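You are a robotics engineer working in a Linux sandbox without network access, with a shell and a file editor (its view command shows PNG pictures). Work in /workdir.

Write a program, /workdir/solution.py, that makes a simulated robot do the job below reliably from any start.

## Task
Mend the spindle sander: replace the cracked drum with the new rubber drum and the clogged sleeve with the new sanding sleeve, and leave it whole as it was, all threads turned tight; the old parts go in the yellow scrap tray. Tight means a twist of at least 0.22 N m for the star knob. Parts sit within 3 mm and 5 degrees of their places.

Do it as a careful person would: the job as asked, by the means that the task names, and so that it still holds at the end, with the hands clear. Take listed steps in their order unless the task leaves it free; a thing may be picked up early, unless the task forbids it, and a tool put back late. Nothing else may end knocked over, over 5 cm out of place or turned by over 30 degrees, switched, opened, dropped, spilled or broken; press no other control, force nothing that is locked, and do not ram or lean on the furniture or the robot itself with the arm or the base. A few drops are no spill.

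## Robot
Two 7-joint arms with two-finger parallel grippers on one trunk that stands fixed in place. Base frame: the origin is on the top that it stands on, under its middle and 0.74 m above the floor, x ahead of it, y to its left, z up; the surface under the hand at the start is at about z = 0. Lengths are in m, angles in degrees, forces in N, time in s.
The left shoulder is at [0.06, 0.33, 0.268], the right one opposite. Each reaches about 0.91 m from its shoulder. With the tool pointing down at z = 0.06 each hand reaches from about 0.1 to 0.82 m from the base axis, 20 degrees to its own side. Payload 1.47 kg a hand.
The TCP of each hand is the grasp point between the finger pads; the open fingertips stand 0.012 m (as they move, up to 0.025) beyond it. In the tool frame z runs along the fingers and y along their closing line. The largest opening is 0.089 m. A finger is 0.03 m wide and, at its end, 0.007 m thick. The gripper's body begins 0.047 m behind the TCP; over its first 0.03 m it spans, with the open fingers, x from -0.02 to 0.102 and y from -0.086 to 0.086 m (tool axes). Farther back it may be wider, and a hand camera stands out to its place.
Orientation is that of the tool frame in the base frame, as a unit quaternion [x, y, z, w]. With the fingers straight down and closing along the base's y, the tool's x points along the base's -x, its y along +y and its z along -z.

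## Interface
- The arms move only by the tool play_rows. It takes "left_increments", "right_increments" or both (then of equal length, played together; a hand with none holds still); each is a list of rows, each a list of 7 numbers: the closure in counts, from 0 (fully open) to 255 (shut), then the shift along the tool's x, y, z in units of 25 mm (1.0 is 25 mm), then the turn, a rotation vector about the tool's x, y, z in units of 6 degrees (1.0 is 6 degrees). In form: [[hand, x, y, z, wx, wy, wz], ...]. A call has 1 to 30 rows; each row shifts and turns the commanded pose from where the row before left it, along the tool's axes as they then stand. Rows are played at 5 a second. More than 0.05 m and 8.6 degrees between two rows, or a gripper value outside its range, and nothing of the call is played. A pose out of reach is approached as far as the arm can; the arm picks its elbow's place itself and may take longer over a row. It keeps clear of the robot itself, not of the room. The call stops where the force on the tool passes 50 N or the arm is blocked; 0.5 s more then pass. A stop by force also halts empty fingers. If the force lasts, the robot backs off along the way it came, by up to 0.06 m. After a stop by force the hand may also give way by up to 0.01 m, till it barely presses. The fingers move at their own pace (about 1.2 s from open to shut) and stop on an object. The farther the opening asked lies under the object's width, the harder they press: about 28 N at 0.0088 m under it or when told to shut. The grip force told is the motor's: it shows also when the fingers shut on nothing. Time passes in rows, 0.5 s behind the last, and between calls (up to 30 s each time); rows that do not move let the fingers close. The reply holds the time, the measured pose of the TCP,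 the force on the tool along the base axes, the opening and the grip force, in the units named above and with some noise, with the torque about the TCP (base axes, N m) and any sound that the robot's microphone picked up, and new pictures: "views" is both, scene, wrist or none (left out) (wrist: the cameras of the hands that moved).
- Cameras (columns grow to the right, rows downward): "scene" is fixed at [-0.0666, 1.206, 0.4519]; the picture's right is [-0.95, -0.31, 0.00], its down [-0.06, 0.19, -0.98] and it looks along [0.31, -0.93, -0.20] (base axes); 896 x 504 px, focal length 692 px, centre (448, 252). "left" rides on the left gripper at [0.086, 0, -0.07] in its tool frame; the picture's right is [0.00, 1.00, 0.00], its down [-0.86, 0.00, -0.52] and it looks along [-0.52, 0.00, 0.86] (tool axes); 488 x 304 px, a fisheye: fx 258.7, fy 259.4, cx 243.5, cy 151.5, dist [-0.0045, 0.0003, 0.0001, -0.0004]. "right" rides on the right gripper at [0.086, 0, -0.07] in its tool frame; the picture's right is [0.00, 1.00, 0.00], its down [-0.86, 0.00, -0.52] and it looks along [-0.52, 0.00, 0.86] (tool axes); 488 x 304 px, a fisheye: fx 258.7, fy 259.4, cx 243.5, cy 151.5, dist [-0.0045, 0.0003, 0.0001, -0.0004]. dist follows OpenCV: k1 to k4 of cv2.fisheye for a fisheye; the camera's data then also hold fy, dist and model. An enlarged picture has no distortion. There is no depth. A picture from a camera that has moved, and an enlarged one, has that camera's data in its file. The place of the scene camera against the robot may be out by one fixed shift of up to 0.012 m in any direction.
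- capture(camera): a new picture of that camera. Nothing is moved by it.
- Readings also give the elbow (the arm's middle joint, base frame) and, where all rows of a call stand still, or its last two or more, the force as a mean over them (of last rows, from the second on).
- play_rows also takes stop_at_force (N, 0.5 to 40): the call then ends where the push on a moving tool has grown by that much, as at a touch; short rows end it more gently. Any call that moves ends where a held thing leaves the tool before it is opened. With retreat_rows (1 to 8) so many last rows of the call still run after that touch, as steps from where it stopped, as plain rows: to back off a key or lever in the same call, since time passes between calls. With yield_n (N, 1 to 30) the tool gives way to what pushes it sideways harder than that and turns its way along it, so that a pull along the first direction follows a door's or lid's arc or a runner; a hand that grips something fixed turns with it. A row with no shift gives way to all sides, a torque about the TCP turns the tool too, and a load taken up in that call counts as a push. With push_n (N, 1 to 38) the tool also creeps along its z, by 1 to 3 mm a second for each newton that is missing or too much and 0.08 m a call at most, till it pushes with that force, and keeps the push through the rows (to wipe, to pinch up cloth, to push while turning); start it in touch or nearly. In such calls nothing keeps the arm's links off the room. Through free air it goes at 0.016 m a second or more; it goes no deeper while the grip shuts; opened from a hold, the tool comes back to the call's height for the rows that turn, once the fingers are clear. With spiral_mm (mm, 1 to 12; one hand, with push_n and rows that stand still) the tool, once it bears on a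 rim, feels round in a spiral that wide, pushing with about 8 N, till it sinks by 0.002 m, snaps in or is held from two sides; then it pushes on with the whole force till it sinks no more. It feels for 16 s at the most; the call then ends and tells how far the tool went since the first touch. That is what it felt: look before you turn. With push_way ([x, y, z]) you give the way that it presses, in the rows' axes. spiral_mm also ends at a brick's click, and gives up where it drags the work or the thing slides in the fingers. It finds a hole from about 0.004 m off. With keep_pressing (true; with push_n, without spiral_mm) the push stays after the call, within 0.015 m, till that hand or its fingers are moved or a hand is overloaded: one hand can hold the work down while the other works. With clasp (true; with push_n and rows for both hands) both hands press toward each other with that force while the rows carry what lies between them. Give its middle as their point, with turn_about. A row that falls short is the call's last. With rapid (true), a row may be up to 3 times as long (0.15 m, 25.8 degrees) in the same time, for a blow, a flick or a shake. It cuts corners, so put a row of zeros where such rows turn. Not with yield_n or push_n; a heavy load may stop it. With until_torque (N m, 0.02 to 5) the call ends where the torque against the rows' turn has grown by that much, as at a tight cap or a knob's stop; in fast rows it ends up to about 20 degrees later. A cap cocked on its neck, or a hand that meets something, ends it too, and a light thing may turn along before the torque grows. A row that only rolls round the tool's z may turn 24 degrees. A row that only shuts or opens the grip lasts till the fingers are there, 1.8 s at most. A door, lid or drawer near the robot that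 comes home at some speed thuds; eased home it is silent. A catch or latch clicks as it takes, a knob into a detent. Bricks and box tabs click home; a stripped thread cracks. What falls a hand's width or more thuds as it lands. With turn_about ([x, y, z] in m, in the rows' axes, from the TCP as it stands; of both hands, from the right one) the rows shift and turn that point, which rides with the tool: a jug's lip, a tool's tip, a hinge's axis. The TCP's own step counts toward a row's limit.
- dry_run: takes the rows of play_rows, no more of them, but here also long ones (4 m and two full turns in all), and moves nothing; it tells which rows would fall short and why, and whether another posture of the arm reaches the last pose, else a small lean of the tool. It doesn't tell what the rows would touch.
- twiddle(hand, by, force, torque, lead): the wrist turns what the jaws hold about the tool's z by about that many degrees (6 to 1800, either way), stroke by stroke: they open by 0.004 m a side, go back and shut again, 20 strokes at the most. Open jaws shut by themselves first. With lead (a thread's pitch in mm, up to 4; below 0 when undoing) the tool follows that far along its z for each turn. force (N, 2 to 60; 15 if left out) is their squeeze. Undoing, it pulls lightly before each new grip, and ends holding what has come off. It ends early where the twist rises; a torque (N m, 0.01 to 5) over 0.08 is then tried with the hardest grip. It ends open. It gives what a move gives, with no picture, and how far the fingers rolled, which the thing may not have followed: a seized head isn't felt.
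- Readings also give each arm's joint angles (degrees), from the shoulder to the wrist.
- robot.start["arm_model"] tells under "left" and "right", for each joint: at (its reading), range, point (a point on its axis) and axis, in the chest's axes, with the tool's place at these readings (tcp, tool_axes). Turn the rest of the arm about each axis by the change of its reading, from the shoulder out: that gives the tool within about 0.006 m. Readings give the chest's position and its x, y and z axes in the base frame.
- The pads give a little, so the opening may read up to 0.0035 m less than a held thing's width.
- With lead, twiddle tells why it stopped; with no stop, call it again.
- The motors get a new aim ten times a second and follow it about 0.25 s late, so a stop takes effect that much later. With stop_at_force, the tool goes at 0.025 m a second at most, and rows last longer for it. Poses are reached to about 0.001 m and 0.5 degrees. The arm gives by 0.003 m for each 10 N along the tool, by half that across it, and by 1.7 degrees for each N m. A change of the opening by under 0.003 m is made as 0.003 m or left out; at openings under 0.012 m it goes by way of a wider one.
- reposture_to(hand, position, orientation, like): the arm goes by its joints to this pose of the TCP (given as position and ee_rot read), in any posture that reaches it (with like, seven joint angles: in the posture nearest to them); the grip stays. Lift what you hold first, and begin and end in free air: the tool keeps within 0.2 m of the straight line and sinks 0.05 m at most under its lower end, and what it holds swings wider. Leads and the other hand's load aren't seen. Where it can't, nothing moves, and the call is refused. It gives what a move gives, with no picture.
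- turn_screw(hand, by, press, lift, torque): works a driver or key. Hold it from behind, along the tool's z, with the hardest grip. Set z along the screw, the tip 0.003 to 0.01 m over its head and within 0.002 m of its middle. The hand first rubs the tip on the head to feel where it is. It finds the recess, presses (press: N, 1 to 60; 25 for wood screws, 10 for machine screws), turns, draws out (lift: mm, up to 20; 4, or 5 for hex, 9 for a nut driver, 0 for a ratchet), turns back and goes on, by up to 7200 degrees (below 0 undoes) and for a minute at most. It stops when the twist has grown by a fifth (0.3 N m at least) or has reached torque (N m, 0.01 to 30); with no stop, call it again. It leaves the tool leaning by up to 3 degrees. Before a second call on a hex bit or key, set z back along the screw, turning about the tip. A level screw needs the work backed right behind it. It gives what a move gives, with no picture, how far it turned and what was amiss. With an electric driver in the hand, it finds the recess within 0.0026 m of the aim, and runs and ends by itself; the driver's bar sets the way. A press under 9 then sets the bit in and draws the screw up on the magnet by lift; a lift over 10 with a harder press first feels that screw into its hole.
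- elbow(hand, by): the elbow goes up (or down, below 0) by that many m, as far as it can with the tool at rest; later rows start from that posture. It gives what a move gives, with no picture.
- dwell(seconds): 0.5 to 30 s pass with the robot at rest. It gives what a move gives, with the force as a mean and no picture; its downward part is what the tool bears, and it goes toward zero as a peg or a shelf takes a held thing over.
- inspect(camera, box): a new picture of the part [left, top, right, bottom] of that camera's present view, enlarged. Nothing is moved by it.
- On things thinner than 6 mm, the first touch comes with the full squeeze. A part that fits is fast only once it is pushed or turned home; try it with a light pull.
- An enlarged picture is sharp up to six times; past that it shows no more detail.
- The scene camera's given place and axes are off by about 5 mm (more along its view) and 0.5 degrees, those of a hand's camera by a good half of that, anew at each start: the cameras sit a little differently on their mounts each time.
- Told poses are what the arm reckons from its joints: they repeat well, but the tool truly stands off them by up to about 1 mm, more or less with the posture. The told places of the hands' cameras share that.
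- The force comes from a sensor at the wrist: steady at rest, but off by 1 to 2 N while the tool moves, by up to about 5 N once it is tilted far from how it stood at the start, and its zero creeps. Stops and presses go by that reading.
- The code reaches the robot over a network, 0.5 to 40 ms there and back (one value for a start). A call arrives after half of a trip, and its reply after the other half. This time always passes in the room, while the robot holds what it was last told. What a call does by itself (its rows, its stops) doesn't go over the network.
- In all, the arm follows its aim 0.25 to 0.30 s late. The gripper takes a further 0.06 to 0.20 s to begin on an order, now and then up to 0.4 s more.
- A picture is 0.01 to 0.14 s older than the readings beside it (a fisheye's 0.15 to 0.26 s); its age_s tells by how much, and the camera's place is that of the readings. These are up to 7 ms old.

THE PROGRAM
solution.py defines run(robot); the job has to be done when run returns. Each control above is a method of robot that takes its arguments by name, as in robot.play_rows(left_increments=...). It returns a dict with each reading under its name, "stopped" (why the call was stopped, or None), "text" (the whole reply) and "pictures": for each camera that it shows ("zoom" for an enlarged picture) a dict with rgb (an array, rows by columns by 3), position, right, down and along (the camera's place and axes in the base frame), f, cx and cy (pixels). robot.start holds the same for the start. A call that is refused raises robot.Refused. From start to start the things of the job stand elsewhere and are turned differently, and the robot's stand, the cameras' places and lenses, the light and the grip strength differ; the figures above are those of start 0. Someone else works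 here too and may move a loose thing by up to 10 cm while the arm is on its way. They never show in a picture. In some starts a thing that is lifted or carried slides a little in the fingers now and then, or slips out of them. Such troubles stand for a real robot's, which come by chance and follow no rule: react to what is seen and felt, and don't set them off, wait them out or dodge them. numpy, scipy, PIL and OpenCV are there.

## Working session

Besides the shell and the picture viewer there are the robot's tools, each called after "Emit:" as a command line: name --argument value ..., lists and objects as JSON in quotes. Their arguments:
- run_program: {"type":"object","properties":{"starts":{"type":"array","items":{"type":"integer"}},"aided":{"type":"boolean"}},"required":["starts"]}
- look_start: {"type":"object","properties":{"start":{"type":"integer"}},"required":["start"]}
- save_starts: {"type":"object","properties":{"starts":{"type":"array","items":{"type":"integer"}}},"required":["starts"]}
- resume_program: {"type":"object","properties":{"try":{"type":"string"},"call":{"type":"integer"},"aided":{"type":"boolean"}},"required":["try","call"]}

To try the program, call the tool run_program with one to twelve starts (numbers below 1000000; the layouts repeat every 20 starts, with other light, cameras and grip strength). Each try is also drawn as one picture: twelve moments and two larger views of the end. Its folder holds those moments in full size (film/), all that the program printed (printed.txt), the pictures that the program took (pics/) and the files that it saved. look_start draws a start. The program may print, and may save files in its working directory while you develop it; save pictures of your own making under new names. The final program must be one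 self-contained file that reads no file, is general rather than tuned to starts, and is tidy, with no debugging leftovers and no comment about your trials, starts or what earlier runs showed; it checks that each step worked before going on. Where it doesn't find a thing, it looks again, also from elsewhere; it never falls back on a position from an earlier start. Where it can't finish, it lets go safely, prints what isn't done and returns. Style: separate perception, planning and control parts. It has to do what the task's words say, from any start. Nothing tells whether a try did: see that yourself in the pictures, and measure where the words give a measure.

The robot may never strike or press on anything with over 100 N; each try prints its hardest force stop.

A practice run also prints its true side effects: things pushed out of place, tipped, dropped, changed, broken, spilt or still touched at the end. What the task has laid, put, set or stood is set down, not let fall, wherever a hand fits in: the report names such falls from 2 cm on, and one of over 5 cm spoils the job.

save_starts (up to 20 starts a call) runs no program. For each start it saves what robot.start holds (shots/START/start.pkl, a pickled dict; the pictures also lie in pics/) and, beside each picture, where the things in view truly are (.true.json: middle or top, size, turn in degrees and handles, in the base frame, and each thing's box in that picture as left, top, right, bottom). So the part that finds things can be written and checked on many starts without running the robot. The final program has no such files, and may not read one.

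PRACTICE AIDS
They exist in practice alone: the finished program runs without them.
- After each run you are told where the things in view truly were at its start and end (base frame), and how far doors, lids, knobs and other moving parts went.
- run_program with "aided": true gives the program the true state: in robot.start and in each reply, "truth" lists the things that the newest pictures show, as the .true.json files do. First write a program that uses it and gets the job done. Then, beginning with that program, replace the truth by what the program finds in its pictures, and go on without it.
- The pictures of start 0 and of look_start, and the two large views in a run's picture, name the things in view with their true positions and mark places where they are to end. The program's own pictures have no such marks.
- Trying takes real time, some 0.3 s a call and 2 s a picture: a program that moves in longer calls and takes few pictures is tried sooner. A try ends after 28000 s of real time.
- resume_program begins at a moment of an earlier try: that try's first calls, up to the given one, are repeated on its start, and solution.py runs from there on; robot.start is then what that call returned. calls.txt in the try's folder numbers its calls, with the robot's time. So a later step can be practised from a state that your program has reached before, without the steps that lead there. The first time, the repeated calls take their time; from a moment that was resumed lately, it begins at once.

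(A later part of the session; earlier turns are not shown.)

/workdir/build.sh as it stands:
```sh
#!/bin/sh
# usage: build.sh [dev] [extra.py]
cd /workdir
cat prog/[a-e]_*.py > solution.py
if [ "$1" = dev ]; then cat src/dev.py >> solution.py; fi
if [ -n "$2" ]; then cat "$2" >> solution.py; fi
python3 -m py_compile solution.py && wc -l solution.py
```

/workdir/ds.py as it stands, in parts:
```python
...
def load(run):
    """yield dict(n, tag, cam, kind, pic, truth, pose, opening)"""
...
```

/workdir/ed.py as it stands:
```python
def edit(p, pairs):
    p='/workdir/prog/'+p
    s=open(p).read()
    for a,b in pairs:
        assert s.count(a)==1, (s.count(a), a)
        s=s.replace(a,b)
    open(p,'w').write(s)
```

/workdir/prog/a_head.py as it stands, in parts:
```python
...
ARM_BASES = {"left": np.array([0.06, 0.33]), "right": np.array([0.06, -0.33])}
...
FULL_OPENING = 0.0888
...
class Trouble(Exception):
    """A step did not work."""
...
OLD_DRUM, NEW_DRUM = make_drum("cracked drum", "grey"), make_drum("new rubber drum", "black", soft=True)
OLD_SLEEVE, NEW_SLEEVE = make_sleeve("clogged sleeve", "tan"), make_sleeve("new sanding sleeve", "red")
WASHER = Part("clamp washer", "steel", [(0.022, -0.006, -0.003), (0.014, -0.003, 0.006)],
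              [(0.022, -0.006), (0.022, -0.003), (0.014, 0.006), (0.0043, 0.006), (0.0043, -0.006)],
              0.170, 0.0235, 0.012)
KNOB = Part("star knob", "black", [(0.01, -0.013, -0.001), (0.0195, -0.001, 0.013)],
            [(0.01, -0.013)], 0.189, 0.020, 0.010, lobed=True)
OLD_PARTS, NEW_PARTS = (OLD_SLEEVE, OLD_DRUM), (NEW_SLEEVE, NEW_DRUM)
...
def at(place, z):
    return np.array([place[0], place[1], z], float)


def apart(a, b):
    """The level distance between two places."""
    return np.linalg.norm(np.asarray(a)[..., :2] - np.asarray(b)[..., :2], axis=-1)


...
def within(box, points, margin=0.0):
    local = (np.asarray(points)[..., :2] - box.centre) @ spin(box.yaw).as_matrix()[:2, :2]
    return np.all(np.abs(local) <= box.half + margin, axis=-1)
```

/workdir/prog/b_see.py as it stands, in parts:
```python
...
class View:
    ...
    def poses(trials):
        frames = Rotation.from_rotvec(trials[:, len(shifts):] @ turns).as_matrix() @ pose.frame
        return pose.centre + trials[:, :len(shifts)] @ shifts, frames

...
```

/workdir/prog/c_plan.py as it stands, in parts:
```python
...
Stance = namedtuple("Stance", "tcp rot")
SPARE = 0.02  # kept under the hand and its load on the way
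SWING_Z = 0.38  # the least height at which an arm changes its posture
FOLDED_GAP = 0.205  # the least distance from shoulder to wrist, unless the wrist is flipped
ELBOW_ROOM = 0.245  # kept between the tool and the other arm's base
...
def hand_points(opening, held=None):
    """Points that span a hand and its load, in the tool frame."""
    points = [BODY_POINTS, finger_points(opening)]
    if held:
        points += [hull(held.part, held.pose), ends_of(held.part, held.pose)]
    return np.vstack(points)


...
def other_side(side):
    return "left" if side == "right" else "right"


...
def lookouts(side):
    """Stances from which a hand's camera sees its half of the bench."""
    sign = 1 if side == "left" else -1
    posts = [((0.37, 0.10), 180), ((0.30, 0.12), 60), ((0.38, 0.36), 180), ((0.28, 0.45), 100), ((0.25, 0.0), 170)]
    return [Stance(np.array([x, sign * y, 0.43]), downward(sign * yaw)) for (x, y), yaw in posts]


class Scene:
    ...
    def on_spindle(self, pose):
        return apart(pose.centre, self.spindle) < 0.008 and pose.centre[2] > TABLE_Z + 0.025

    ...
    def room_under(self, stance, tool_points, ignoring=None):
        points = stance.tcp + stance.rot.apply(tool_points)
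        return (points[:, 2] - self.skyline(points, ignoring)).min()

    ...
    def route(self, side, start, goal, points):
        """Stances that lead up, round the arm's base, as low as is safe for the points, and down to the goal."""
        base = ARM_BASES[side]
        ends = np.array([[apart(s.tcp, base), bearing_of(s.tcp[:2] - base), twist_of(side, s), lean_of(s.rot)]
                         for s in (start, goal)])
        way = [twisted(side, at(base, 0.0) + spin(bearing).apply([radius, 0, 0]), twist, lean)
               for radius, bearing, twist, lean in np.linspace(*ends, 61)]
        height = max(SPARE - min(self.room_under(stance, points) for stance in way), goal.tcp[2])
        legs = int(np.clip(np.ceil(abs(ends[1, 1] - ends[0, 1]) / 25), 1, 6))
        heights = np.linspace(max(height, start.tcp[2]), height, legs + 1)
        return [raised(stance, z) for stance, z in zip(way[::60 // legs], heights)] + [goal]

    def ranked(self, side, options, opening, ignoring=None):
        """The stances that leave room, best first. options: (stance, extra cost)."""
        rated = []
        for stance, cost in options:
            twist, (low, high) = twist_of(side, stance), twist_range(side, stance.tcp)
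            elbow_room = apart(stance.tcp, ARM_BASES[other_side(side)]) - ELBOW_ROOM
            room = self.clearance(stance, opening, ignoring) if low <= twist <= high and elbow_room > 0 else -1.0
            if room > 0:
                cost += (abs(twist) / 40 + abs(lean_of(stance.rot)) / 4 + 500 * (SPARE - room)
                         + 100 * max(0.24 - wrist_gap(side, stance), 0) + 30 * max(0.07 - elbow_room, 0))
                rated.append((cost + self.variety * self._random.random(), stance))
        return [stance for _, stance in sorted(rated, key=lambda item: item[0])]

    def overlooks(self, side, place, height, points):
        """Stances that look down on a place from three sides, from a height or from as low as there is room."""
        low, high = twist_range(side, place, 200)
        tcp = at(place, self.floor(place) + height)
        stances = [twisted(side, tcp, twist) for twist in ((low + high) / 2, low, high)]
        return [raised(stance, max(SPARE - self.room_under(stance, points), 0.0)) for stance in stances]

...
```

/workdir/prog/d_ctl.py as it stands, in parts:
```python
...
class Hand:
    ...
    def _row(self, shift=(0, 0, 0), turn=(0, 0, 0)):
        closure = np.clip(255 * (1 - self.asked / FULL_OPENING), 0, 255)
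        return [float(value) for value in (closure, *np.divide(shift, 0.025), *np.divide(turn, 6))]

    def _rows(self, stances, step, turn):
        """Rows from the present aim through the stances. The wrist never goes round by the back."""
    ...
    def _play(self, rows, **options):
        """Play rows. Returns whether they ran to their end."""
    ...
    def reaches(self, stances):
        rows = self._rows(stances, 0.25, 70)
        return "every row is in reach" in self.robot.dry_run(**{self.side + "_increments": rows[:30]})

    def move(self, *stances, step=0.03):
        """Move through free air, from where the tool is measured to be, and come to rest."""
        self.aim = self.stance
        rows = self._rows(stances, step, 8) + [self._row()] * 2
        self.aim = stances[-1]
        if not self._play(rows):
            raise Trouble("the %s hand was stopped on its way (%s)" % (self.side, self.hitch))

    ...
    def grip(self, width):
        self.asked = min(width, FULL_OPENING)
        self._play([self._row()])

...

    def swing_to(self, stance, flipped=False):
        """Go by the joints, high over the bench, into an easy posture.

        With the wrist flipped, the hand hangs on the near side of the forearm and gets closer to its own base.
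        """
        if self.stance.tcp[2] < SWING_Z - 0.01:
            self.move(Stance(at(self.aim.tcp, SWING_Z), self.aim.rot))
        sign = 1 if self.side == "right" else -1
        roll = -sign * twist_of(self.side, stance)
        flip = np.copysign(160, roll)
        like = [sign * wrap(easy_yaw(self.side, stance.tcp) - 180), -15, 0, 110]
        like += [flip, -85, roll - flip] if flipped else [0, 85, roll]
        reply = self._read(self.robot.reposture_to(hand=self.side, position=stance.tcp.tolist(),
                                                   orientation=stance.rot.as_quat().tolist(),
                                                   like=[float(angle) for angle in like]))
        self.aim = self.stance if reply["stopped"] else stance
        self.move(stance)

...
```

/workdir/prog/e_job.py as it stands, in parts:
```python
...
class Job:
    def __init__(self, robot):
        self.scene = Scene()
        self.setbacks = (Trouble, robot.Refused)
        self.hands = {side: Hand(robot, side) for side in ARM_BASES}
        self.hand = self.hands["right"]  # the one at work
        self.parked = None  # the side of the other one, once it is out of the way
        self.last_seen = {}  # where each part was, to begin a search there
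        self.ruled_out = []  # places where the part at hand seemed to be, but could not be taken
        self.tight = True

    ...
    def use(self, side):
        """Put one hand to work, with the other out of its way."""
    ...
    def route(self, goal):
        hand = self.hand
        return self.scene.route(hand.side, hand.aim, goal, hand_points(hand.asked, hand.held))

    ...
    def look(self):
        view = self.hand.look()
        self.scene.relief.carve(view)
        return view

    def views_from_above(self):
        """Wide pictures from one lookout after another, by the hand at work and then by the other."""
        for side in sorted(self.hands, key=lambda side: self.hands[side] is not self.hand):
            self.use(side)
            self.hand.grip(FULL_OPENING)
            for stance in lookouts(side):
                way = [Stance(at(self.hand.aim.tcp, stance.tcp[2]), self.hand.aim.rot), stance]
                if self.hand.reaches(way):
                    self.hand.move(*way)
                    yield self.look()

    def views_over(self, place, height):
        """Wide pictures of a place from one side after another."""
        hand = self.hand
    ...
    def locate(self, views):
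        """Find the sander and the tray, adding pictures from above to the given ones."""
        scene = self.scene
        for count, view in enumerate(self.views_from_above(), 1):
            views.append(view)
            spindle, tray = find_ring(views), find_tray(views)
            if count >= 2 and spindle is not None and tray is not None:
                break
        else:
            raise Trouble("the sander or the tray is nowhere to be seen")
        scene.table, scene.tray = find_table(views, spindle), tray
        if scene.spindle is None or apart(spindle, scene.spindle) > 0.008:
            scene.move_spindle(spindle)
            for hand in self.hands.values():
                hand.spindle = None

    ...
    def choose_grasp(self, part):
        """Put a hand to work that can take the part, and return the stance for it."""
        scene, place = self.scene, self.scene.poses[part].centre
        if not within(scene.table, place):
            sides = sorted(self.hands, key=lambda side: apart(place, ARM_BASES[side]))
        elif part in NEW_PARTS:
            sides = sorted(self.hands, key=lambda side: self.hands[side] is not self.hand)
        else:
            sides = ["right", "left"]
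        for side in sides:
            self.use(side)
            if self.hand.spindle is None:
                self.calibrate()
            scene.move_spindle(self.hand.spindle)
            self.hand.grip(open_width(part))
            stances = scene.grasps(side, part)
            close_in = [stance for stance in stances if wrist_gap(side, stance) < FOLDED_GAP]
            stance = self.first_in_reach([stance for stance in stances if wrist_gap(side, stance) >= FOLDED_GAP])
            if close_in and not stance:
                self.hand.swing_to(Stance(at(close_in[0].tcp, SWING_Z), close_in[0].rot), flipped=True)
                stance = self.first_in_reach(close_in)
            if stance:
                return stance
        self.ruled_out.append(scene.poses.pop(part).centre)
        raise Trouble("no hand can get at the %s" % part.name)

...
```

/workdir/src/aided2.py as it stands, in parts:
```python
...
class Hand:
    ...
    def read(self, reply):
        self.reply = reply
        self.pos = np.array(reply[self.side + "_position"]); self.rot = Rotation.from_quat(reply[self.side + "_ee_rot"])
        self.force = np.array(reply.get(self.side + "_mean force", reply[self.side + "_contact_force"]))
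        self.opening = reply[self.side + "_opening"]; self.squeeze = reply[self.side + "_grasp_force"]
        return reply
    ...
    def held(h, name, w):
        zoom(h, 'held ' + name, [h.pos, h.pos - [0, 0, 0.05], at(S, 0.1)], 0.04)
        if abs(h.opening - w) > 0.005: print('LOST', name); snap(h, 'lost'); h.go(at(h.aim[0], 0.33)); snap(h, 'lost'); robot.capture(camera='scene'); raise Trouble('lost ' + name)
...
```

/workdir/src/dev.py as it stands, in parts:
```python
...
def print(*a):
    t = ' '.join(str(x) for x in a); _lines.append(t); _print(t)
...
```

```bash
cd /workdir && python3 - <<'E'
from ed import edit
edit('c_plan.py', [
("""SWING_Z = 0.38  # the least height at which an arm changes its posture
""", """SWING_Z, SWING_RADIUS = 0.38, 0.55  # an arm changes its posture at least so high, and at most so far out
"""),
("""        height = max(SPARE - min(self.room_under(stance, points) for stance in way), goal.tcp[2])
        legs = int(np.clip(np.ceil(abs(ends[1, 1] - ends[0, 1]) / 25), 1, 6))
        heights = np.linspace(max(height, start.tcp[2]), height, legs + 1)
""", """        safe = SPARE - min(self.room_under(stance, points) for stance in way)
        legs = int(np.clip(np.ceil(abs(ends[1, 1] - ends[0, 1]) / 25), 1, 6))
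        heights = np.linspace(max(safe, start.tcp[2]), max(safe, goal.tcp[2]), legs + 1)
"""),
("""    def ranked(self, side, options, opening, ignoring=None):
""", """    def sides_for(self, place, preferred):
        \"\"\"The hands that have room to work at a place: the nearer first, but on the table the preferred one.\"\"\"
        sides = sorted(ARM_BASES, key=lambda side: apart(place, ARM_BASES[side]))
        if within(self.table, place):
            sides = [preferred, other_side(preferred)]
        return [side for side in sides if apart(place, ARM_BASES[other_side(side)]) > ELBOW_ROOM]

    def ranked(self, side, options, opening, ignoring=None):
"""),
])
edit('d_ctl.py', [
("""            self.move(Stance(at(self.aim.tcp, SWING_Z), self.aim.rot))
""", """            outward = self.aim.tcp[:2] - ARM_BASES[self.side]
            place = ARM_BASES[self.side] + outward * min(1.0, SWING_RADIUS / np.linalg.norm(outward))
            self.move(Stance(at(place, SWING_Z), self.aim.rot))
"""),
])
edit('e_job.py', [
("""            self.use(side)
            self.hand.grip(FULL_OPENING)
            for stance in lookouts(side):
                way = [Stance(at(self.hand.aim.tcp, stance.tcp[2]), self.hand.aim.rot), stance]
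                if self.hand.reaches(way):
                    self.hand.move(*way)
                    yield self.look()
""", """            for stance in lookouts(side):
                self.use(side)
                self.hand.grip(FULL_OPENING)
                self.hand.rise()
                if self.hand.reaches([stance]):
                    self.hand.move(stance)
                    yield self.look()
"""),
("""        hand = self.hand
        if not hand.held:
            hand.grip(FULL_OPENING)
        for stance in self.scene.overlooks(""", """        if not self.hand.held:
            self.use(self.scene.sides_for(place, self.hand.side)[0])
            self.hand.grip(FULL_OPENING)
        hand = self.hand
        for stance in self.scene.overlooks("""),
("""        scene, place = self.scene, self.scene.poses[part].centre
        if not within(scene.table, place):
            sides = sorted(self.hands, key=lambda side: apart(place, ARM_BASES[side]))
        elif part in NEW_PARTS:
            sides = sorted(self.hands, key=lambda side: self.hands[side] is not self.hand)
        else:
            sides = ["right", "left"]
        for side in sides:
""", """        scene = self.scene
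        for side in scene.sides_for(scene.poses[part].centre, self.hand.side if part in NEW_PARTS else "right"):
"""),
])
edit('d_ctl.py', [
("""    def swing_to(self, stance, flipped=False):
""", """    def rise(self):
        \"\"\"Go up, and in if the arm is stretched, till the hand is high over everything.\"\"\"
        if self.stance.tcp[2] < SWING_Z - 0.01:
            outward = self.aim.tcp[:2] - ARM_BASES[self.side]
            place = ARM_BASES[self.side] + outward * min(1.0, SWING_RADIUS / np.linalg.norm(outward))
            self.move(Stance(at(place, SWING_Z), self.aim.rot))

    def swing_to(self, stance, flipped=False):
"""),
("""        if self.stance.tcp[2] < SWING_Z - 0.01:
            outward = self.aim.tcp[:2] - ARM_BASES[self.side]
            place = ARM_BASES[self.side] + outward * min(1.0, SWING_RADIUS / np.linalg.norm(outward))
            self.move(Stance(at(place, SWING_Z), self.aim.rot))
        sign = """, """        self.rise()
        sign = """),
])
E
cat ed.py; grep -n "def rise" -A8 prog/d_ctl.py; grep -n "def swing_to" -A10 prog/d_ctl.py
```

```text
def edit(p, pairs):
    p='/workdir/prog/'+p
    s=open(p).read()
    for a,b in pairs:
        assert s.count(a)==1, (s.count(a), a)
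        s=s.replace(a,b)
    open(p,'w').write(s)
108:    def rise(self):
109-        """Go up, and in if the arm is stretched, till the hand is high over everything."""
110-        if self.stance.tcp[2] < SWING_Z - 0.01:
111-            outward = self.aim.tcp[:2] - ARM_BASES[self.side]
112-            place = ARM_BASES[self.side] + outward * min(1.0, SWING_RADIUS / np.linalg.norm(outward))
113-            self.move(Stance(at(place, SWING_Z), self.aim.rot))
114-
115-    def swing_to(self, stance, flipped=False):
116-        """Go by the joints, high over the bench, into an easy posture.
115:    def swing_to(self, stance, flipped=False):
116-        """Go by the joints, high over the bench, into an easy posture.
117-
118-        With the wrist flipped, the hand hangs on the near side of the forearm and gets closer to its own base.
119-        """
120-        self.rise()
121-        sign = 1 if self.side == "right" else -1
122-        roll = -sign * twist_of(self.side, stance)
123-        flip = np.copysign(160, roll)
124-        like = [sign * wrap(easy_yaw(self.side, stance.tcp) - 180), -15, 0, 110]
125-        like += [flip, -85, roll - flip] if flipped else [0, 85, roll]
```

```bash
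cd /workdir && python3 - <<'E'
from ed import edit
edit('e_job.py', [
("""        if not self.hand.held:
            self.use(self.scene.sides_for(place, self.hand.side)[0])
            self.hand.grip(FULL_OPENING)
        hand = self.hand
        for stance in self.scene.overlooks(hand.side, place, height, hand_points(hand.asked, hand.held)):
            if hand.reaches(self.route(stance)):
""", """        hand = self.hand if self.hand.held else self.hands[self.scene.sides_for(place, self.hand.side)[0]]
        opening = hand.asked if hand.held else FULL_OPENING
        for stance in self.scene.overlooks(hand.side, place, height, hand_points(opening, hand.held)):
            self.use(hand.side)
            hand.grip(opening)
            if hand.reaches(self.route(stance)):
"""),
])
E
cat > exp/inject.py <<'E'

# ---- fault injection (development only)
import zlib as _z, os as _os
_PLAN = __PLAN__
def _run(robot):
    seed = _z.crc32(np.ascontiguousarray(robot.start['pictures']['scene']['rgb']).tobytes())
    rng = np.random.default_rng(seed)
    carries = [(KNOB, 0), (WASHER, 0), (OLD_SLEEVE, 0), (OLD_DRUM, 0), (NEW_DRUM, 0), (NEW_SLEEVE, 0), (WASHER, 1), (KNOB, 1)]
    picks = rng.choice(_PLAN['carries'], _PLAN['count'], replace=False)
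    todo = {carries[i]: rng.uniform(*_PLAN.get('frac', (0.1, 0.9))) for i in picks}
    print('INJECT', [(p.name, k, round(f, 2)) for (p, k), f in todo.items()])
    plain = Job.travel
    def travel(self, goal):
        hand = self.hand
        if hand.held:
            key = (hand.held.part, int(NEW_SLEEVE in self.scene.poses and self.scene.on_spindle(self.scene.poses[NEW_SLEEVE]) and hand.held.part in (KNOB, WASHER)))
            if key in todo:
                frac = todo.pop(key)
                hand.aim = hand.stance
                rows = hand._rows(self.route(goal), 0.03, 8)
                k = int(np.clip(frac * len(rows), 1, min(len(rows) - 1, 26)))
                asked = hand.asked; hand.asked = hand.opening + 0.012
                opened = hand._row()[0]
                rows = rows[:k] + [[opened] + r[1:] for r in rows[k:k + 3]]
                hand._play(rows)
                hand.aim = hand.stance
                hand.grip(asked)
                raise Trouble('INJECTED drop of %s' % key[0].name)
        return plain(self, goal)
    Job.travel = travel
    job = Job(robot)
    steps = job.steps()
    try:
        while steps:
            steps[0][1]()
            print("Done:", steps.pop(0)[0])
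    except job.setbacks as trouble:
        print("Giving up:", trouble)
        print("Not done:", "; ".join(name for name, _ in steps))
E
cat > inj.sh <<'E'
#!/bin/sh
# inj.sh "{'carries': [..], 'count': n}"
cd /workdir
python3 - "$1" <<'P'
import sys
open('/workdir/exp/_inj.py','w').write(open('/workdir/exp/inject.py').read().replace('__PLAN__', sys.argv[1]))
P
./build.sh dev exp/_inj.py
E
chmod +x inj.sh; ./inj.sh "{'carries': [0,1,2,3,4,5,6,7], 'count': 1}"
```

```text
1702 solution.py
```

Emit:
run_program --starts '[69,76,80,81,82,83,84,85,86,87,88,89]' --aided true

```text
start 69: the program ran to its end; ended at 1956 s after 1397 calls; force stops 0; side effects: ss old drum was dropped, not set down; picture: runs/022_start69/film.png
truly, at the start (base frame, m): new rubber drum middle [0.082, 0.139, 0.03], turned 166.0 degrees; new sanding sleeve middle [0.262, 0.288, 0.03], turned 128.0 degrees; clamp washer middle [0.265, 0.08, 0.17], turned -90.0 degrees; star knob middle [0.265, 0.08, 0.189], turned -90.0 degrees; clogged sleeve middle [0.265, 0.08, 0.134], turned -90.0 degrees; yellow scrap tray top [0.27, -0.175, 0.004], turned -90.0 degrees; leaflet middle [0.522, -0.082, 0.133], turned -99.0 degrees; spindle sander middle [0.27, 0.08, 0.093], turned -90.0 degrees
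truly, at the end (base frame, m): new rubber drum middle [0.082, 0.139, 0.03], turned 166.0 degrees; new sanding sleeve middle [0.262, 0.288, 0.03], turned 128.0 degrees; clamp washer middle [0.325, 0.166, 0.106], turned -90.0 degrees; star knob middle [0.295, -0.008, 0.113], turned -6.0 degrees; cracked drum middle [0.262, -0.04, 0.03], turned -91.0 degrees; clogged sleeve middle [0.237, -0.151, 0.034], turned -108.0 degrees; yellow scrap tray top [0.271, -0.176, 0.004], turned -90.0 degrees; spindle sander middle [0.27, 0.08, 0.093], turned -90.0 degrees; leaflet middle [0.522, -0.082, 0.133], turned -99.0 degrees; yellow scrap tray middle [0.271, -0.176, 0.018], turned -90.0 degrees
INJECT [('cracked drum', 0, 0.36)]
Done: find the sander, the tray and the new parts
Done: take off the star knob
Done: take off the clamp washer
Done: put the clogged sleeve in the tray
Trying again: INJECTED drop of cracked drum
Backing out: the cracked drum has left the fingers
Trying again: no hand can get at the cracked drum
Trying again: the cracked drum has been moved
Trying again: the fingers did not close on the cracked drum
Trying again: the left hand was stopped on its way (stopped in row 10 (left hand): the arm was blocked (forearm on something outside); the commanded pose is now the measured one)
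Trying again: the cracked drum is nowhere to be seen
Trying again: no hand can get at the cracked drum
Trying again: no hand can get at the cracked drum
Trying again: the cracked drum is not where it was expected
Trying again: the cracked drum has been moved
Giving up: 10 attempts were not enough
Not done: put the cracked drum in the tray; fit the new rubber drum; fit the new sanding sleeve; refit the clamp washer; screw the star knob on tight; see that both old parts are in the tray

start 76: the program ran to its end; ended at 1253 s after 537 calls; force stops 0; side effects: none; picture: runs/022_start76/film.png
truly, at the start (base frame, m): new rubber drum middle [0.383, 0.266, 0.03], turned -147.0 degrees; new sanding sleeve middle [0.286, 0.301, 0.03], turned -19.0 degrees; clamp washer middle [0.215, 0.08, 0.17], turned -90.0 degrees; star knob middle [0.215, 0.08, 0.189], turned -90.0 degrees; clogged sleeve middle [0.215, 0.08, 0.134], turned -90.0 degrees; yellow scrap tray top [0.22, -0.175, 0.004], turned -90.0 degrees; oil can middle [0.58, 0.52, 0.093], turned -70.0 degrees; spindle sander middle [0.22, 0.08, 0.093], turned -90.0 degrees
truly, at the end (base frame, m): new rubber drum middle [0.215, 0.08, 0.134], turned 168.0 degrees; new sanding sleeve middle [0.215, 0.079, 0.134], turned -70.0 degrees; clamp washer middle [0.215, 0.08, 0.17], turned -90.0 degrees; star knob middle [0.299, -0.013, 0.113], turned 96.0 degrees; cracked drum middle [0.185, -0.149, 0.034], turned -135.0 degrees; clogged sleeve middle [0.25, -0.173, 0.034], turned -120.0 degrees; yellow scrap tray top [0.22, -0.175, 0.004], turned -90.0 degrees; spindle sander middle [0.22, 0.08, 0.093], turned -90.0 degrees; leaflet middle [0.479, -0.154, 0.133], turned -96.0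 degrees; yellow scrap tray middle [0.22, -0.175, 0.018], turned -90.0 degrees
INJECT [('star knob', 1, 0.3)]
Done: find the sander, the tray and the new parts
Done: take off the star knob
Done: take off the clamp washer
Done: put the clogged sleeve in the tray
Done: put the cracked drum in the tray
Done: fit the new rubber drum
Done: fit the new sanding sleeve
Done: refit the clamp washer
Trying again: INJECTED drop of star knob
Backing out: the star knob has left the fingers
Trying again: the star knob is not where it was expected
Trying again: the star knob is not where it was expected
Trying again: the star knob is not where it was expected
Trying again: the star knob is not where it was expected
Trying again: the star knob is not where it was expected
Trying again: the star knob is not where it was expected
Trying again: the star knob is not where it was expected
Trying again: the star knob is not where it was expected
Trying again: the star knob is not where it was expected
Giving up: 10 attempts were not enough
Not done: screw the star knob on tight; see that both old parts are in the tray

start 80: the program ran to its end; ended at 739 s after 516 calls; force stops 0; side effects: none; picture: runs/022_start80/film.png
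truly, at the start (base frame, m): new rubber drum middle [0.224, 0.23, 0.03], turned -46.0 degrees; new sanding sleeve middle [0.341, 0.321, 0.03], turned -59.0 degrees; clamp washer middle [0.265, 0.03, 0.17], turned -90.0 degrees; star knob middle [0.265, 0.03, 0.189], turned -90.0 degrees; clogged sleeve middle [0.265, 0.03, 0.134], turned -90.0 degrees; yellow scrap tray top [0.27, -0.225, 0.004], turned -90.0 degrees; leaflet middle [0.53, -0.147, 0.133], turned -103.0 degrees; spindle sander middle [0.27, 0.03, 0.093], turned -90.0 degrees
truly, at the end (base frame, m): new rubber drum middle [0.265, 0.03, 0.134], turned 158.0 degrees; new sanding sleeve middle [0.265, 0.03, 0.134], turned -111.0 degrees; clamp washer middle [0.265, 0.031, 0.17], turned -84.0 degrees; star knob middle [0.265, 0.03, 0.189], turned 107.0 degrees; cracked drum middle [0.27, -0.271, 0.034], turned -150.0 degrees; clogged sleeve middle [0.309, -0.213, 0.034], turned -137.0 degrees; yellow scrap tray top [0.27, -0.225, 0.004], turned -90.0 degrees; yellow scrap tray middle [0.27, -0.225, 0.018], turned -90.0 degrees; leaflet middle [0.53, -0.147, 0.133], turned -103.0 degrees; spindle sander middle [0.27, 0.03, 0.093], turned -90.0 degrees
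INJECT [('clogged sleeve', 0, 0.89)]
Done: find the sander, the tray and the new parts
Done: take off the star knob
Done: take off the clamp washer
Trying again: INJECTED drop of clogged sleeve
Backing out: the clogged sleeve has left the fingers
Done: put the clogged sleeve in the tray
Trying again: the cracked drum has left the fingers
Trying again: the cracked drum has left the fingers
Done: put the cracked drum in the tray
Trying again: the left hand was stopped on its way (stopped in row 11 (left hand): the held thing left the tool; the commanded pose is now the measured one)
Backing out: the new rubber drum has left the fingers
Done: fit the new rubber drum
Done: fit the new sanding sleeve
Trying again: the right hand was stopped on its way (stopped in row 4 (right hand): the held thing left the tool; the commanded pose is now the measured one)
Backing out: the clamp washer has left the fingers
Done: refit the clamp washer
Done: screw the star knob on tight
Done: see that both old parts are in the tray

start 81: the program ran to its end; ended at 615 s after 407 calls; force stops 0; side effects: none; picture: runs/022_start81/film.png
truly, at the start (base frame, m): new rubber drum middle [0.197, 0.162, 0.03], turned 147.0 degrees; new sanding sleeve middle [0.341, 0.257, 0.03], turned -122.0 degrees; clamp washer middle [0.265, -0.07, 0.17], turned -90.0 degrees; star knob middle [0.265, -0.07, 0.189], turned -90.0 degrees; clogged sleeve middle [0.265, -0.07, 0.134], turned -90.0 degrees; yellow scrap tray top [0.27, -0.325, 0.004], turned -90.0 degrees; spindle sander middle [0.27, -0.07, 0.093], turned -90.0 degrees; leaflet middle [0.596, -0.217, 0.133], turned -91.0 degrees; yellow scrap tray middle [0.27, -0.325, 0.018], turned -90.0 degrees
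truly, at the end (base frame, m): new rubber drum middle [0.265, -0.07, 0.134], turned 126.0 degrees; new sanding sleeve middle [0.265, -0.07, 0.134], turned -178.0 degrees; clamp washer middle [0.265, -0.071, 0.17], turned -92.0 degrees; star knob middle [0.265, -0.07, 0.189], turned 98.0 degrees; cracked drum middle [0.252, -0.368, 0.034], turned -123.0 degrees; clogged sleeve middle [0.301, -0.318, 0.034], turned -138.0 degrees; yellow scrap tray top [0.27, -0.325, 0.004], turned -90.0 degrees; yellow scrap tray middle [0.27, -0.325, 0.018], turned -90.0 degrees; spindle sander middle [0.27, -0.07, 0.093], turned -90.0 degrees; leaflet middle [0.596, -0.217, 0.133], turned -91.0 degrees
INJECT [('new sanding sleeve', 0, 0.47)]
Done: find the sander, the tray and the new parts
Done: take off the star knob
Done: take off the clamp washer
Done: put the clogged sleeve in the tray
Done: put the cracked drum in the tray
Done: fit the new rubber drum
Trying again: INJECTED drop of new sanding sleeve
Backing out: the new sanding sleeve has left the fingers
Done: fit the new sanding sleeve
Done: refit the clamp washer
Done: screw the star knob on tight
Done: see that both old parts are in the tray

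start 82: the program ran to its end; ended at 1530 s after 1128 calls; force stops 0; side effects: none; picture: runs/022_start82/film.png
truly, at the start (base frame, m): new rubber drum middle [0.42, 0.014, 0.03], turned 163.0 degrees; new sanding sleeve middle [0.184, 0.211, 0.03], turned -57.0 degrees; clamp washer middle [0.265, -0.07, 0.17], turned -90.0 degrees; star knob middle [0.265, -0.07, 0.189], turned -90.0 degrees; clogged sleeve middle [0.265, -0.07, 0.134], turned -90.0 degrees; yellow scrap tray top [0.27, -0.325, 0.004], turned -90.0 degrees; spindle sander middle [0.27, -0.07, 0.093], turned -90.0 degrees; yellow scrap tray middle [0.27, -0.325, 0.018], turned -90.0 degrees; leaflet middle [0.53, -0.366, 0.133], turned -88.0 degrees
truly, at the end (base frame, m): new rubber drum middle [0.42, 0.014, 0.03], turned 163.0 degrees; new sanding sleeve middle [0.184, 0.211, 0.03], turned -57.0 degrees; clamp washer middle [0.26, -0.081, 0.184], turned -86.0 degrees; star knob middle [0.202, 0.02, 0.113], turned 8.0 degrees; cracked drum middle [0.265, -0.07, 0.134], turned -90.0 degrees; clogged sleeve middle [0.265, -0.07, 0.134], turned -90.0 degrees; yellow scrap tray top [0.27, -0.325, 0.004], turned -90.0 degrees; spindle sander middle [0.27, -0.07, 0.093], turned -90.0 degrees
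INJECT [('clamp washer', 0, 0.14)]
Done: find the sander, the tray and the new parts
Done: take off the star knob
Trying again: INJECTED drop of clamp washer
Backing out: the clamp washer has left the fingers
Trying again: the clamp washer is nowhere to be seen
Trying again: the clamp washer is nowhere to be seen
Trying again: the clamp washer is nowhere to be seen
Trying again: the clamp washer is nowhere to be seen
Trying again: the clamp washer is nowhere to be seen
Trying again: the clamp washer is nowhere to be seen
Trying again: the clamp washer is nowhere to be seen
Trying again: the clamp washer is nowhere to be seen
Trying again: the clamp washer is nowhere to be seen
Giving up: 10 attempts were not enough
Not done: take off the clamp washer; put the clogged sleeve in the tray; put the cracked drum in the tray; fit the new rubber drum; fit the new sanding sleeve; refit the clamp washer; screw the star knob on tight; see that both old parts are in the tray

start 83: the program ran to its end; ended at 838 s after 508 calls; force stops 0; side effects: none; picture: runs/022_start83/film.png
truly, at the start (base frame, m): new rubber drum middle [0.374, 0.276, 0.03], turned 75.0 degrees; new sanding sleeve middle [0.191, 0.287, 0.03], turned -52.0 degrees; clamp washer middle [0.215, 0.08, 0.17], turned -90.0 degrees; star knob middle [0.215, 0.08, 0.189], turned -90.0 degrees; clogged sleeve middle [0.215, 0.08, 0.134], turned -90.0 degrees; yellow scrap tray top [0.22, -0.175, 0.004], turned -90.0 degrees; oil can middle [0.58, 0.521, 0.093], turned -70.0 degrees; spindle sander middle [0.22, 0.08, 0.093], turned -90.0 degrees
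truly, at the end (base frame, m): new sanding sleeve middle [0.216, 0.08, 0.134], turned -135.0 degrees; clamp washer middle [0.215, 0.08, 0.17], turned -74.0 degrees; star knob middle [0.215, 0.08, 0.189], turned -124.0 degrees; cracked drum middle [0.254, -0.225, 0.034], turned -131.0 degrees; clogged sleeve middle [0.22, -0.153, 0.034], turned -112.0 degrees; yellow scrap tray top [0.22, -0.175, 0.004], turned -90.0 degrees; yellow scrap tray middle [0.22, -0.175, 0.018], turned -90.0 degrees; leaflet middle [0.461, -0.233, 0.133], turned -99.0 degrees; spindle sander middle [0.22, 0.08, 0.093], turned -90.0 degrees
INJECT [('star knob', 0, 0.57)]
Done: find the sander, the tray and the new parts
Trying again: INJECTED drop of star knob
Backing out: the star knob has left the fingers
Done: take off the star knob
Trying again: something is in the way under the clamp washer
Done: take off the clamp washer
Done: put the clogged sleeve in the tray
Done: put the cracked drum in the tray
Done: fit the new rubber drum
Done: fit the new sanding sleeve
Done: refit the clamp washer
Trying again: no hand can get at the star knob
Done: screw the star knob on tight
Done: see that both old parts are in the tray

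start 84: the program ran to its end; ended at 1944 s after 1412 calls; force stops 2, the hardest at 72 N; side effects: ss old drum was dropped, not set down; picture: runs/022_start84/film.png
truly, at the start (base frame, m): new rubber drum middle [0.447, 0.276, 0.03], turned 65.0 degrees; new sanding sleeve middle [0.32, 0.392, 0.03], turned 124.0 degrees; clamp washer middle [0.265, 0.13, 0.17], turned -90.0 degrees; star knob middle [0.265, 0.13, 0.189], turned -90.0 degrees; clogged sleeve middle [0.265, 0.13, 0.134], turned -90.0 degrees; yellow scrap tray top [0.27, -0.125, 0.004], turned -90.0 degrees; spindle sander middle [0.27, 0.13, 0.093], turned -90.0 degrees; leaflet middle [0.604, -0.04, 0.133], turned -92.0 degrees; yellow scrap tray middle [0.27, -0.125, 0.018], turned -90.0 degrees
truly, at the end (base frame, m): new rubber drum middle [0.447, 0.276, 0.03], turned 65.0 degrees; new sanding sleeve middle [0.32, 0.392, 0.03], turned 124.0 degrees; clamp washer middle [0.206, 0.047, 0.106], turned -57.0 degrees; star knob middle [0.298, 0.045, 0.113], turned -2.0 degrees; cracked drum middle [0.33, -0.004, 0.019], turned -55.0 degrees; clogged sleeve middle [0.24, -0.147, 0.034], turned -111.0 degrees; yellow scrap tray top [0.27, -0.127, 0.004], turned -90.0 degrees; spindle sander middle [0.27, 0.13, 0.093], turned -90.0 degrees; long side board middle [0.235, -0.706, 0.031], turned 0.0 degrees; long side board middle [0.235, -0.752, 0.031], turned 0.0 degrees; leaflet middle [0.604, -0.04, 0.133], turned -92.0 degrees; long side board middle [0.235, -0.798, 0.031], turned 0.0 degrees
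INJECT [('cracked drum', 0, 0.38)]
Done: find the sander, the tray and the new parts
Done: take off the star knob
Done: take off the clamp washer
Done: put the clogged sleeve in the tray
Trying again: INJECTED drop of cracked drum
Backing out: the cracked drum has left the fingers
Trying again: no hand can get at the cracked drum
Trying again: no hand can get at the cracked drum
Trying again: the right hand was stopped on its way (stopped in row 16 (right hand): the force on the tool passed its limit at 50 N (the readings are from after the stop); the commanded pose is now the measured one)
Trying again: no hand can get at the cracked drum
Trying again: the right hand was stopped on its way (stopped in row 16 (right hand): the force on the tool passed its limit at 72 N (the readings are from after the stop); the commanded pose is now the measured one)
Trying again: the left hand was stopped on its way (left hand out of reach, approached as far as the arm can)
Trying again: the cracked drum is nowhere to be seen
Trying again: the cracked drum is nowhere to be seen
Trying again: no hand can get at the cracked drum
Giving up: 10 attempts were not enough
Not done: put the cracked drum in the tray; fit the new rubber drum; fit the new sanding sleeve; refit the clamp washer; screw the star knob on tight; see that both old parts are in the tray

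start 85: the program ran to its end; ended at 649 s after 434 calls; force stops 0; side effects: none; picture: runs/022_start85/film.png
truly, at the start (base frame, m): new rubber drum middle [0.292, 0.209, 0.03], turned -128.0 degrees; new sanding sleeve middle [0.182, 0.276, 0.03], turned 88.0 degrees; clamp washer middle [0.265, 0.03, 0.17], turned -90.0 degrees; star knob middle [0.265, 0.03, 0.189], turned -90.0 degrees; clogged sleeve middle [0.265, 0.03, 0.134], turned -90.0 degrees; yellow scrap tray top [0.27, -0.225, 0.004], turned -90.0 degrees; leaflet middle [0.545, -0.123, 0.133], turned -101.0 degrees; spindle sander middle [0.27, 0.03, 0.093], turned -90.0 degrees; yellow scrap tray middle [0.27, -0.225, 0.018], turned -90.0 degrees
truly, at the end (base frame, m): new rubber drum middle [0.265, 0.03, 0.134], turned 95.0 degrees; new sanding sleeve middle [0.266, 0.03, 0.134], turned 26.0 degrees; clamp washer middle [0.265, 0.03, 0.17], turned -88.0 degrees; star knob middle [0.265, 0.03, 0.189], turned 106.0 degrees; cracked drum middle [0.304, -0.277, 0.034], turned -138.0 degrees; clogged sleeve middle [0.301, -0.182, 0.034], turned -119.0 degrees; yellow scrap tray top [0.27, -0.225, 0.004], turned -90.0 degrees; yellow scrap tray middle [0.27, -0.225, 0.018], turned -90.0 degrees; spindle sander middle [0.27, 0.03, 0.093], turned -90.0 degrees; leaflet middle [0.545, -0.123, 0.133], turned -101.0 degrees
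INJECT [('clogged sleeve', 0, 0.22)]
Done: find the sander, the tray and the new parts
Done: take off the star knob
Done: take off the clamp washer
Trying again: INJECTED drop of clogged sleeve
Backing out: the clogged sleeve has left the fingers
Done: put the clogged sleeve in the tray
Done: put the cracked drum in the tray
Done: fit the new rubber drum
Done: fit the new sanding sleeve
Done: refit the clamp washer
Done: screw the star knob on tight
Done: see that both old parts are in the tray

start 86: the program ran to its end; ended at 646 s after 427 calls; force stops 0; side effects: ss old sleeve was dropped, not set down; picture: runs/022_start86/film.png
truly, at the start (base frame, m): new rubber drum middle [0.159, 0.204, 0.03], turned -138.0 degrees; new sanding sleeve middle [0.257, 0.128, 0.03], turned 165.0 degrees; clamp washer middle [0.265, -0.07, 0.17], turned -90.0 degrees; star knob middle [0.265, -0.07, 0.189], turned -90.0 degrees; clogged sleeve middle [0.265, -0.07, 0.134], turned -90.0 degrees; yellow scrap tray top [0.27, -0.325, 0.004], turned -90.0 degrees; spindle sander middle [0.27, -0.07, 0.093], turned -90.0 degrees; leaflet middle [0.575, -0.244, 0.133], turned -85.0 degrees; yellow scrap tray middle [0.27, -0.325, 0.018], turned -90.0 degrees
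truly, at the end (base frame, m): new rubber drum middle [0.265, -0.07, 0.134], turned -148.0 degrees; new sanding sleeve middle [0.266, -0.07, 0.134], turned 10.0 degrees; clamp washer middle [0.265, -0.07, 0.17], turned -92.0 degrees; star knob middle [0.265, -0.07, 0.189], turned 97.0 degrees; cracked drum middle [0.304, -0.377, 0.034], turned 177.0 degrees; clogged sleeve middle [0.281, -0.311, 0.025], turned -158.0 degrees; yellow scrap tray top [0.27, -0.325, 0.004], turned -90.0 degrees; yellow scrap tray middle [0.27, -0.325, 0.018], turned -90.0 degrees; spindle sander middle [0.27, -0.07, 0.093], turned -90.0 degrees; leaflet middle [0.575, -0.244, 0.133], turned -85.0 degrees
INJECT [('clogged sleeve', 0, 0.79)]
Done: find the sander, the tray and the new parts
Done: take off the star knob
Trying again: the clamp washer has left the fingers
Done: take off the clamp washer
Trying again: INJECTED drop of clogged sleeve
Backing out: the clogged sleeve has left the fingers
Done: put the clogged sleeve in the tray
Done: put the cracked drum in the tray
Done: fit the new rubber drum
Trying again: the new sanding sleeve is not where it was expected
Done: fit the new sanding sleeve
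Done: refit the clamp washer
Done: screw the star knob on tight
Done: see that both old parts are in the tray

start 87: the program ran to its end; ended at 637 s after 420 calls; force stops 0; side effects: none; picture: runs/022_start87/film.png
truly, at the start (base frame, m): new rubber drum middle [0.257, 0.127, 0.03], turned -147.0 degrees; new sanding sleeve middle [0.328, 0.238, 0.03], turned -1.0 degrees; clamp washer middle [0.265, -0.07, 0.17], turned -90.0 degrees; star knob middle [0.265, -0.07, 0.189], turned -90.0 degrees; clogged sleeve middle [0.265, -0.07, 0.134], turned -90.0 degrees; yellow scrap tray top [0.27, -0.325, 0.004], turned -90.0 degrees; leaflet middle [0.531, -0.176, 0.133], turned -98.0 degrees; spindle sander middle [0.27, -0.07, 0.093], turned -90.0 degrees; yellow scrap tray middle [0.27, -0.325, 0.018], turned -90.0 degrees
truly, at the end (base frame, m): new rubber drum middle [0.266, -0.07, 0.134], turned 91.0 degrees; new sanding sleeve middle [0.265, -0.07, 0.134], turned -46.0 degrees; clamp washer middle [0.266, -0.07, 0.17], turned -93.0 degrees; star knob middle [0.265, -0.07, 0.189], turned 94.0 degrees; cracked drum middle [0.306, -0.276, 0.034], turned 170.0 degrees; clogged sleeve middle [0.302, -0.349, 0.034], turned -146.0 degrees; yellow scrap tray top [0.27, -0.325, 0.004], turned -90.0 degrees; yellow scrap tray middle [0.27, -0.325, 0.018], turned -90.0 degrees; spindle sander middle [0.27, -0.07, 0.093], turned -90.0 degrees; leaflet middle [0.531, -0.176, 0.133], turned -98.0 degrees
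INJECT [('clamp washer', 1, 0.34)]
Done: find the sander, the tray and the new parts
Done: take off the star knob
Trying again: the clamp washer has left the fingers
Done: take off the clamp washer
Done: put the clogged sleeve in the tray
Done: put the cracked drum in the tray
Done: fit the new rubber drum
Done: fit the new sanding sleeve
Trying again: INJECTED drop of clamp washer
Backing out: the clamp washer has left the fingers
Done: refit the clamp washer
Done: screw the star knob on tight
Done: see that both old parts are in the tray

start 88: the program ran to its end; ended at 696 s after 479 calls; force stops 0; side effects: ss old sleeve was dropped, not set down; picture: runs/022_start88/film.png
truly, at the start (base frame, m): new rubber drum middle [0.236, 0.158, 0.03], turned -131.0 degrees; new sanding sleeve middle [0.21, 0.236, 0.03], turned -150.0 degrees; clamp washer middle [0.265, -0.07, 0.17], turned -90.0 degrees; star knob middle [0.265, -0.07, 0.189], turned -90.0 degrees; clogged sleeve middle [0.265, -0.07, 0.134], turned -90.0 degrees; yellow scrap tray top [0.27, -0.325, 0.004], turned -90.0 degrees; leaflet middle [0.504, -0.242, 0.133], turned -85.0 degrees; spindle sander middle [0.27, -0.07, 0.093], turned -90.0 degrees; yellow scrap tray middle [0.27, -0.325, 0.018], turned -90.0 degrees
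truly, at the end (base frame, m): new sanding sleeve middle [0.266, -0.07, 0.134], turned -138.0 degrees; clamp washer middle [0.265, -0.07, 0.17], turned -91.0 degrees; star knob middle [0.265, -0.07, 0.189], turned 92.0 degrees; cracked drum middle [0.288, -0.37, 0.034], turned -144.0 degrees; clogged sleeve middle [0.268, -0.27, 0.025], turned -73.0 degrees; yellow scrap tray top [0.27, -0.325, 0.004], turned -90.0 degrees; yellow scrap tray middle [0.27, -0.325, 0.018], turned -90.0 degrees; leaflet middle [0.504, -0.242, 0.133], turned -85.0 degrees; spindle sander middle [0.27, -0.07, 0.093], turned -90.0 degrees
INJECT [('clogged sleeve', 0, 0.44)]
Done: find the sander, the tray and the new parts
Done: take off the star knob
Done: take off the clamp washer
Trying again: INJECTED drop of clogged sleeve
Backing out: the clogged sleeve has left the fingers
Done: put the clogged sleeve in the tray
Trying again: the cracked drum has left the fingers
Done: put the cracked drum in the tray
Trying again: the new rubber drum is not where it was expected
Done: fit the new rubber drum
Trying again: the left hand was stopped on its way (stopped in row 11 (left hand): the held thing left the tool; the commanded pose is now the measured one)
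Backing out: the new sanding sleeve has left the fingers
Done: fit the new sanding sleeve
Done: refit the clamp washer
Done: screw the star knob on tight
Done: see that both old parts are in the tray

start 89: the program ran to its end; ended at 626 s after 413 calls; force stops 0; side effects: ss old sleeve was dropped, not set down; picture: runs/022_start89/film.png
truly, at the start (base frame, m): new rubber drum middle [0.082, 0.139, 0.03], turned 166.0 degrees; new sanding sleeve middle [0.262, 0.288, 0.03], turned 128.0 degrees; clamp washer middle [0.265, 0.08, 0.17], turned -90.0 degrees; star knob middle [0.265, 0.08, 0.189], turned -90.0 degrees; clogged sleeve middle [0.265, 0.08, 0.134], turned -90.0 degrees; yellow scrap tray top [0.27, -0.175, 0.004], turned -90.0 degrees; leaflet middle [0.522, -0.082, 0.133], turned -99.0 degrees; spindle sander middle [0.27, 0.08, 0.093], turned -90.0 degrees
truly, at the end (base frame, m): new rubber drum middle [0.265, 0.08, 0.134], turned -155.0 degrees; new sanding sleeve middle [0.265, 0.08, 0.134], turned 29.0 degrees; clamp washer middle [0.266, 0.08, 0.17], turned -89.0 degrees; star knob middle [0.265, 0.08, 0.189], turned 109.0 degrees; cracked drum middle [0.287, -0.224, 0.034], turned -129.0 degrees; clogged sleeve middle [0.289, -0.124, 0.034], turned -115.0 degrees; yellow scrap tray top [0.27, -0.175, 0.004], turned -90.0 degrees; yellow scrap tray middle [0.27, -0.175, 0.018], turned -90.0 degrees; leaflet middle [0.522, -0.082, 0.133], turned -99.0 degrees; spindle sander middle [0.27, 0.08, 0.093], turned -90.0 degrees
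INJECT [('clogged sleeve', 0, 0.49)]
Done: find the sander, the tray and the new parts
Done: take off the star knob
Done: take off the clamp washer
Trying again: INJECTED drop of clogged sleeve
Backing out: the clogged sleeve has left the fingers
Done: put the clogged sleeve in the tray
Done: put the cracked drum in the tray
Done: fit the new rubber drum
Done: fit the new sanding sleeve
Done: refit the clamp washer
Done: screw the star knob on tight
Done: see that both old parts are in the tray
```

```bash
cd /workdir && cat > exp/s1.py <<'E'
import sys, pickle, glob, numpy as np
for path in sorted(sum((glob.glob('/workdir/runs/%s*/log.pkl' % a) for a in sys.argv[1:]), [])):
    L = pickle.load(open(path, 'rb')); tg={}; 
    for i,(n, name, kw, tag, d, tr) in enumerate(L):
        if name!='play_rows': continue
        side='left' if 'left_increments' in kw else 'right'
        if d[side+'_grasp_force']>3:
            if side not in tg: tg[side]=(d['time_s'], np.array(d[side+'_position']), d[side+'_opening'], d[side+'_grasp_force'])
        else:
            if d.get('stopped') and 'left the tool' in d['stopped']:
                t0,p0,o,g=tg.get(side,(0,np.zeros(3),0,0))
                print(path.split('/')[-2], '#%d'%n, side, 'o %.3f g%.0f'%(o,g), 'dt %.1f'%(d['time_s']-t0), 'from', p0.round(3), 'moved', (np.array(d[side+'_position'])-p0).round(3), d['stopped'][11:17], 'of', len(kw[side+'_increments']), d.get('heard'))
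            tg.pop(side,None)
E
python3 exp/s1.py 015 016 017 020 021 022
```

```text
015_start25 #254 right o 0.027 g28 dt 2.8 from [0.325 0.116 0.13 ] moved [-0.018 -0.028  0.105] row 6  of 11 None
017_start47 #144 right o 0.027 g28 dt 5.4 from [ 0.265 -0.07   0.195] moved [ 0.06   0.083 -0.04 ] row 3  of 3 None
021_start65 #180 right o 0.038 g22 dt 3.8 from [0.265 0.03  0.162] moved [ 0.    -0.001  0.086] row 18 of 18 None
021_start71 #137 right o 0.027 g27 dt 4.0 from [ 0.266 -0.019  0.194] moved [-0.029 -0.084 -0.018] row 9  of 11 None
022_start80 #222 right o 0.038 g26 dt 2.1 from [0.265 0.03  0.16 ] moved [ 0.    -0.     0.039] row 8  of 18 None
022_start80 #250 right o 0.038 g26 dt 2.4 from [0.265 0.03  0.161] moved [ 0.    -0.     0.048] row 10 of 18 None
022_start80 #318 left o 0.035 g15 dt 3.6 from [0.224 0.229 0.056] moved [ 0.007 -0.041  0.206] row 11 of 28 thud
022_start80 #394 right o 0.027 g26 dt 2.4 from [ 0.324 -0.054  0.129] moved [0.  0.  0.1] row 4  of 11 None
022_start87 #151 right o 0.026 g28 dt 1.3 from [ 0.266 -0.07   0.194] moved [-0.    -0.     0.022] row 5  of 6 None
022_start88 #202 right o 0.037 g23 dt 2.6 from [ 0.265 -0.069  0.162] moved [0.001 0.    0.052] row 11 of 18 None
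022_start88 #314 left o 0.043 g14 dt 3.6 from [0.211 0.236 0.057] moved [ 0.037 -0.085  0.205] row 11 of 22 thud
```

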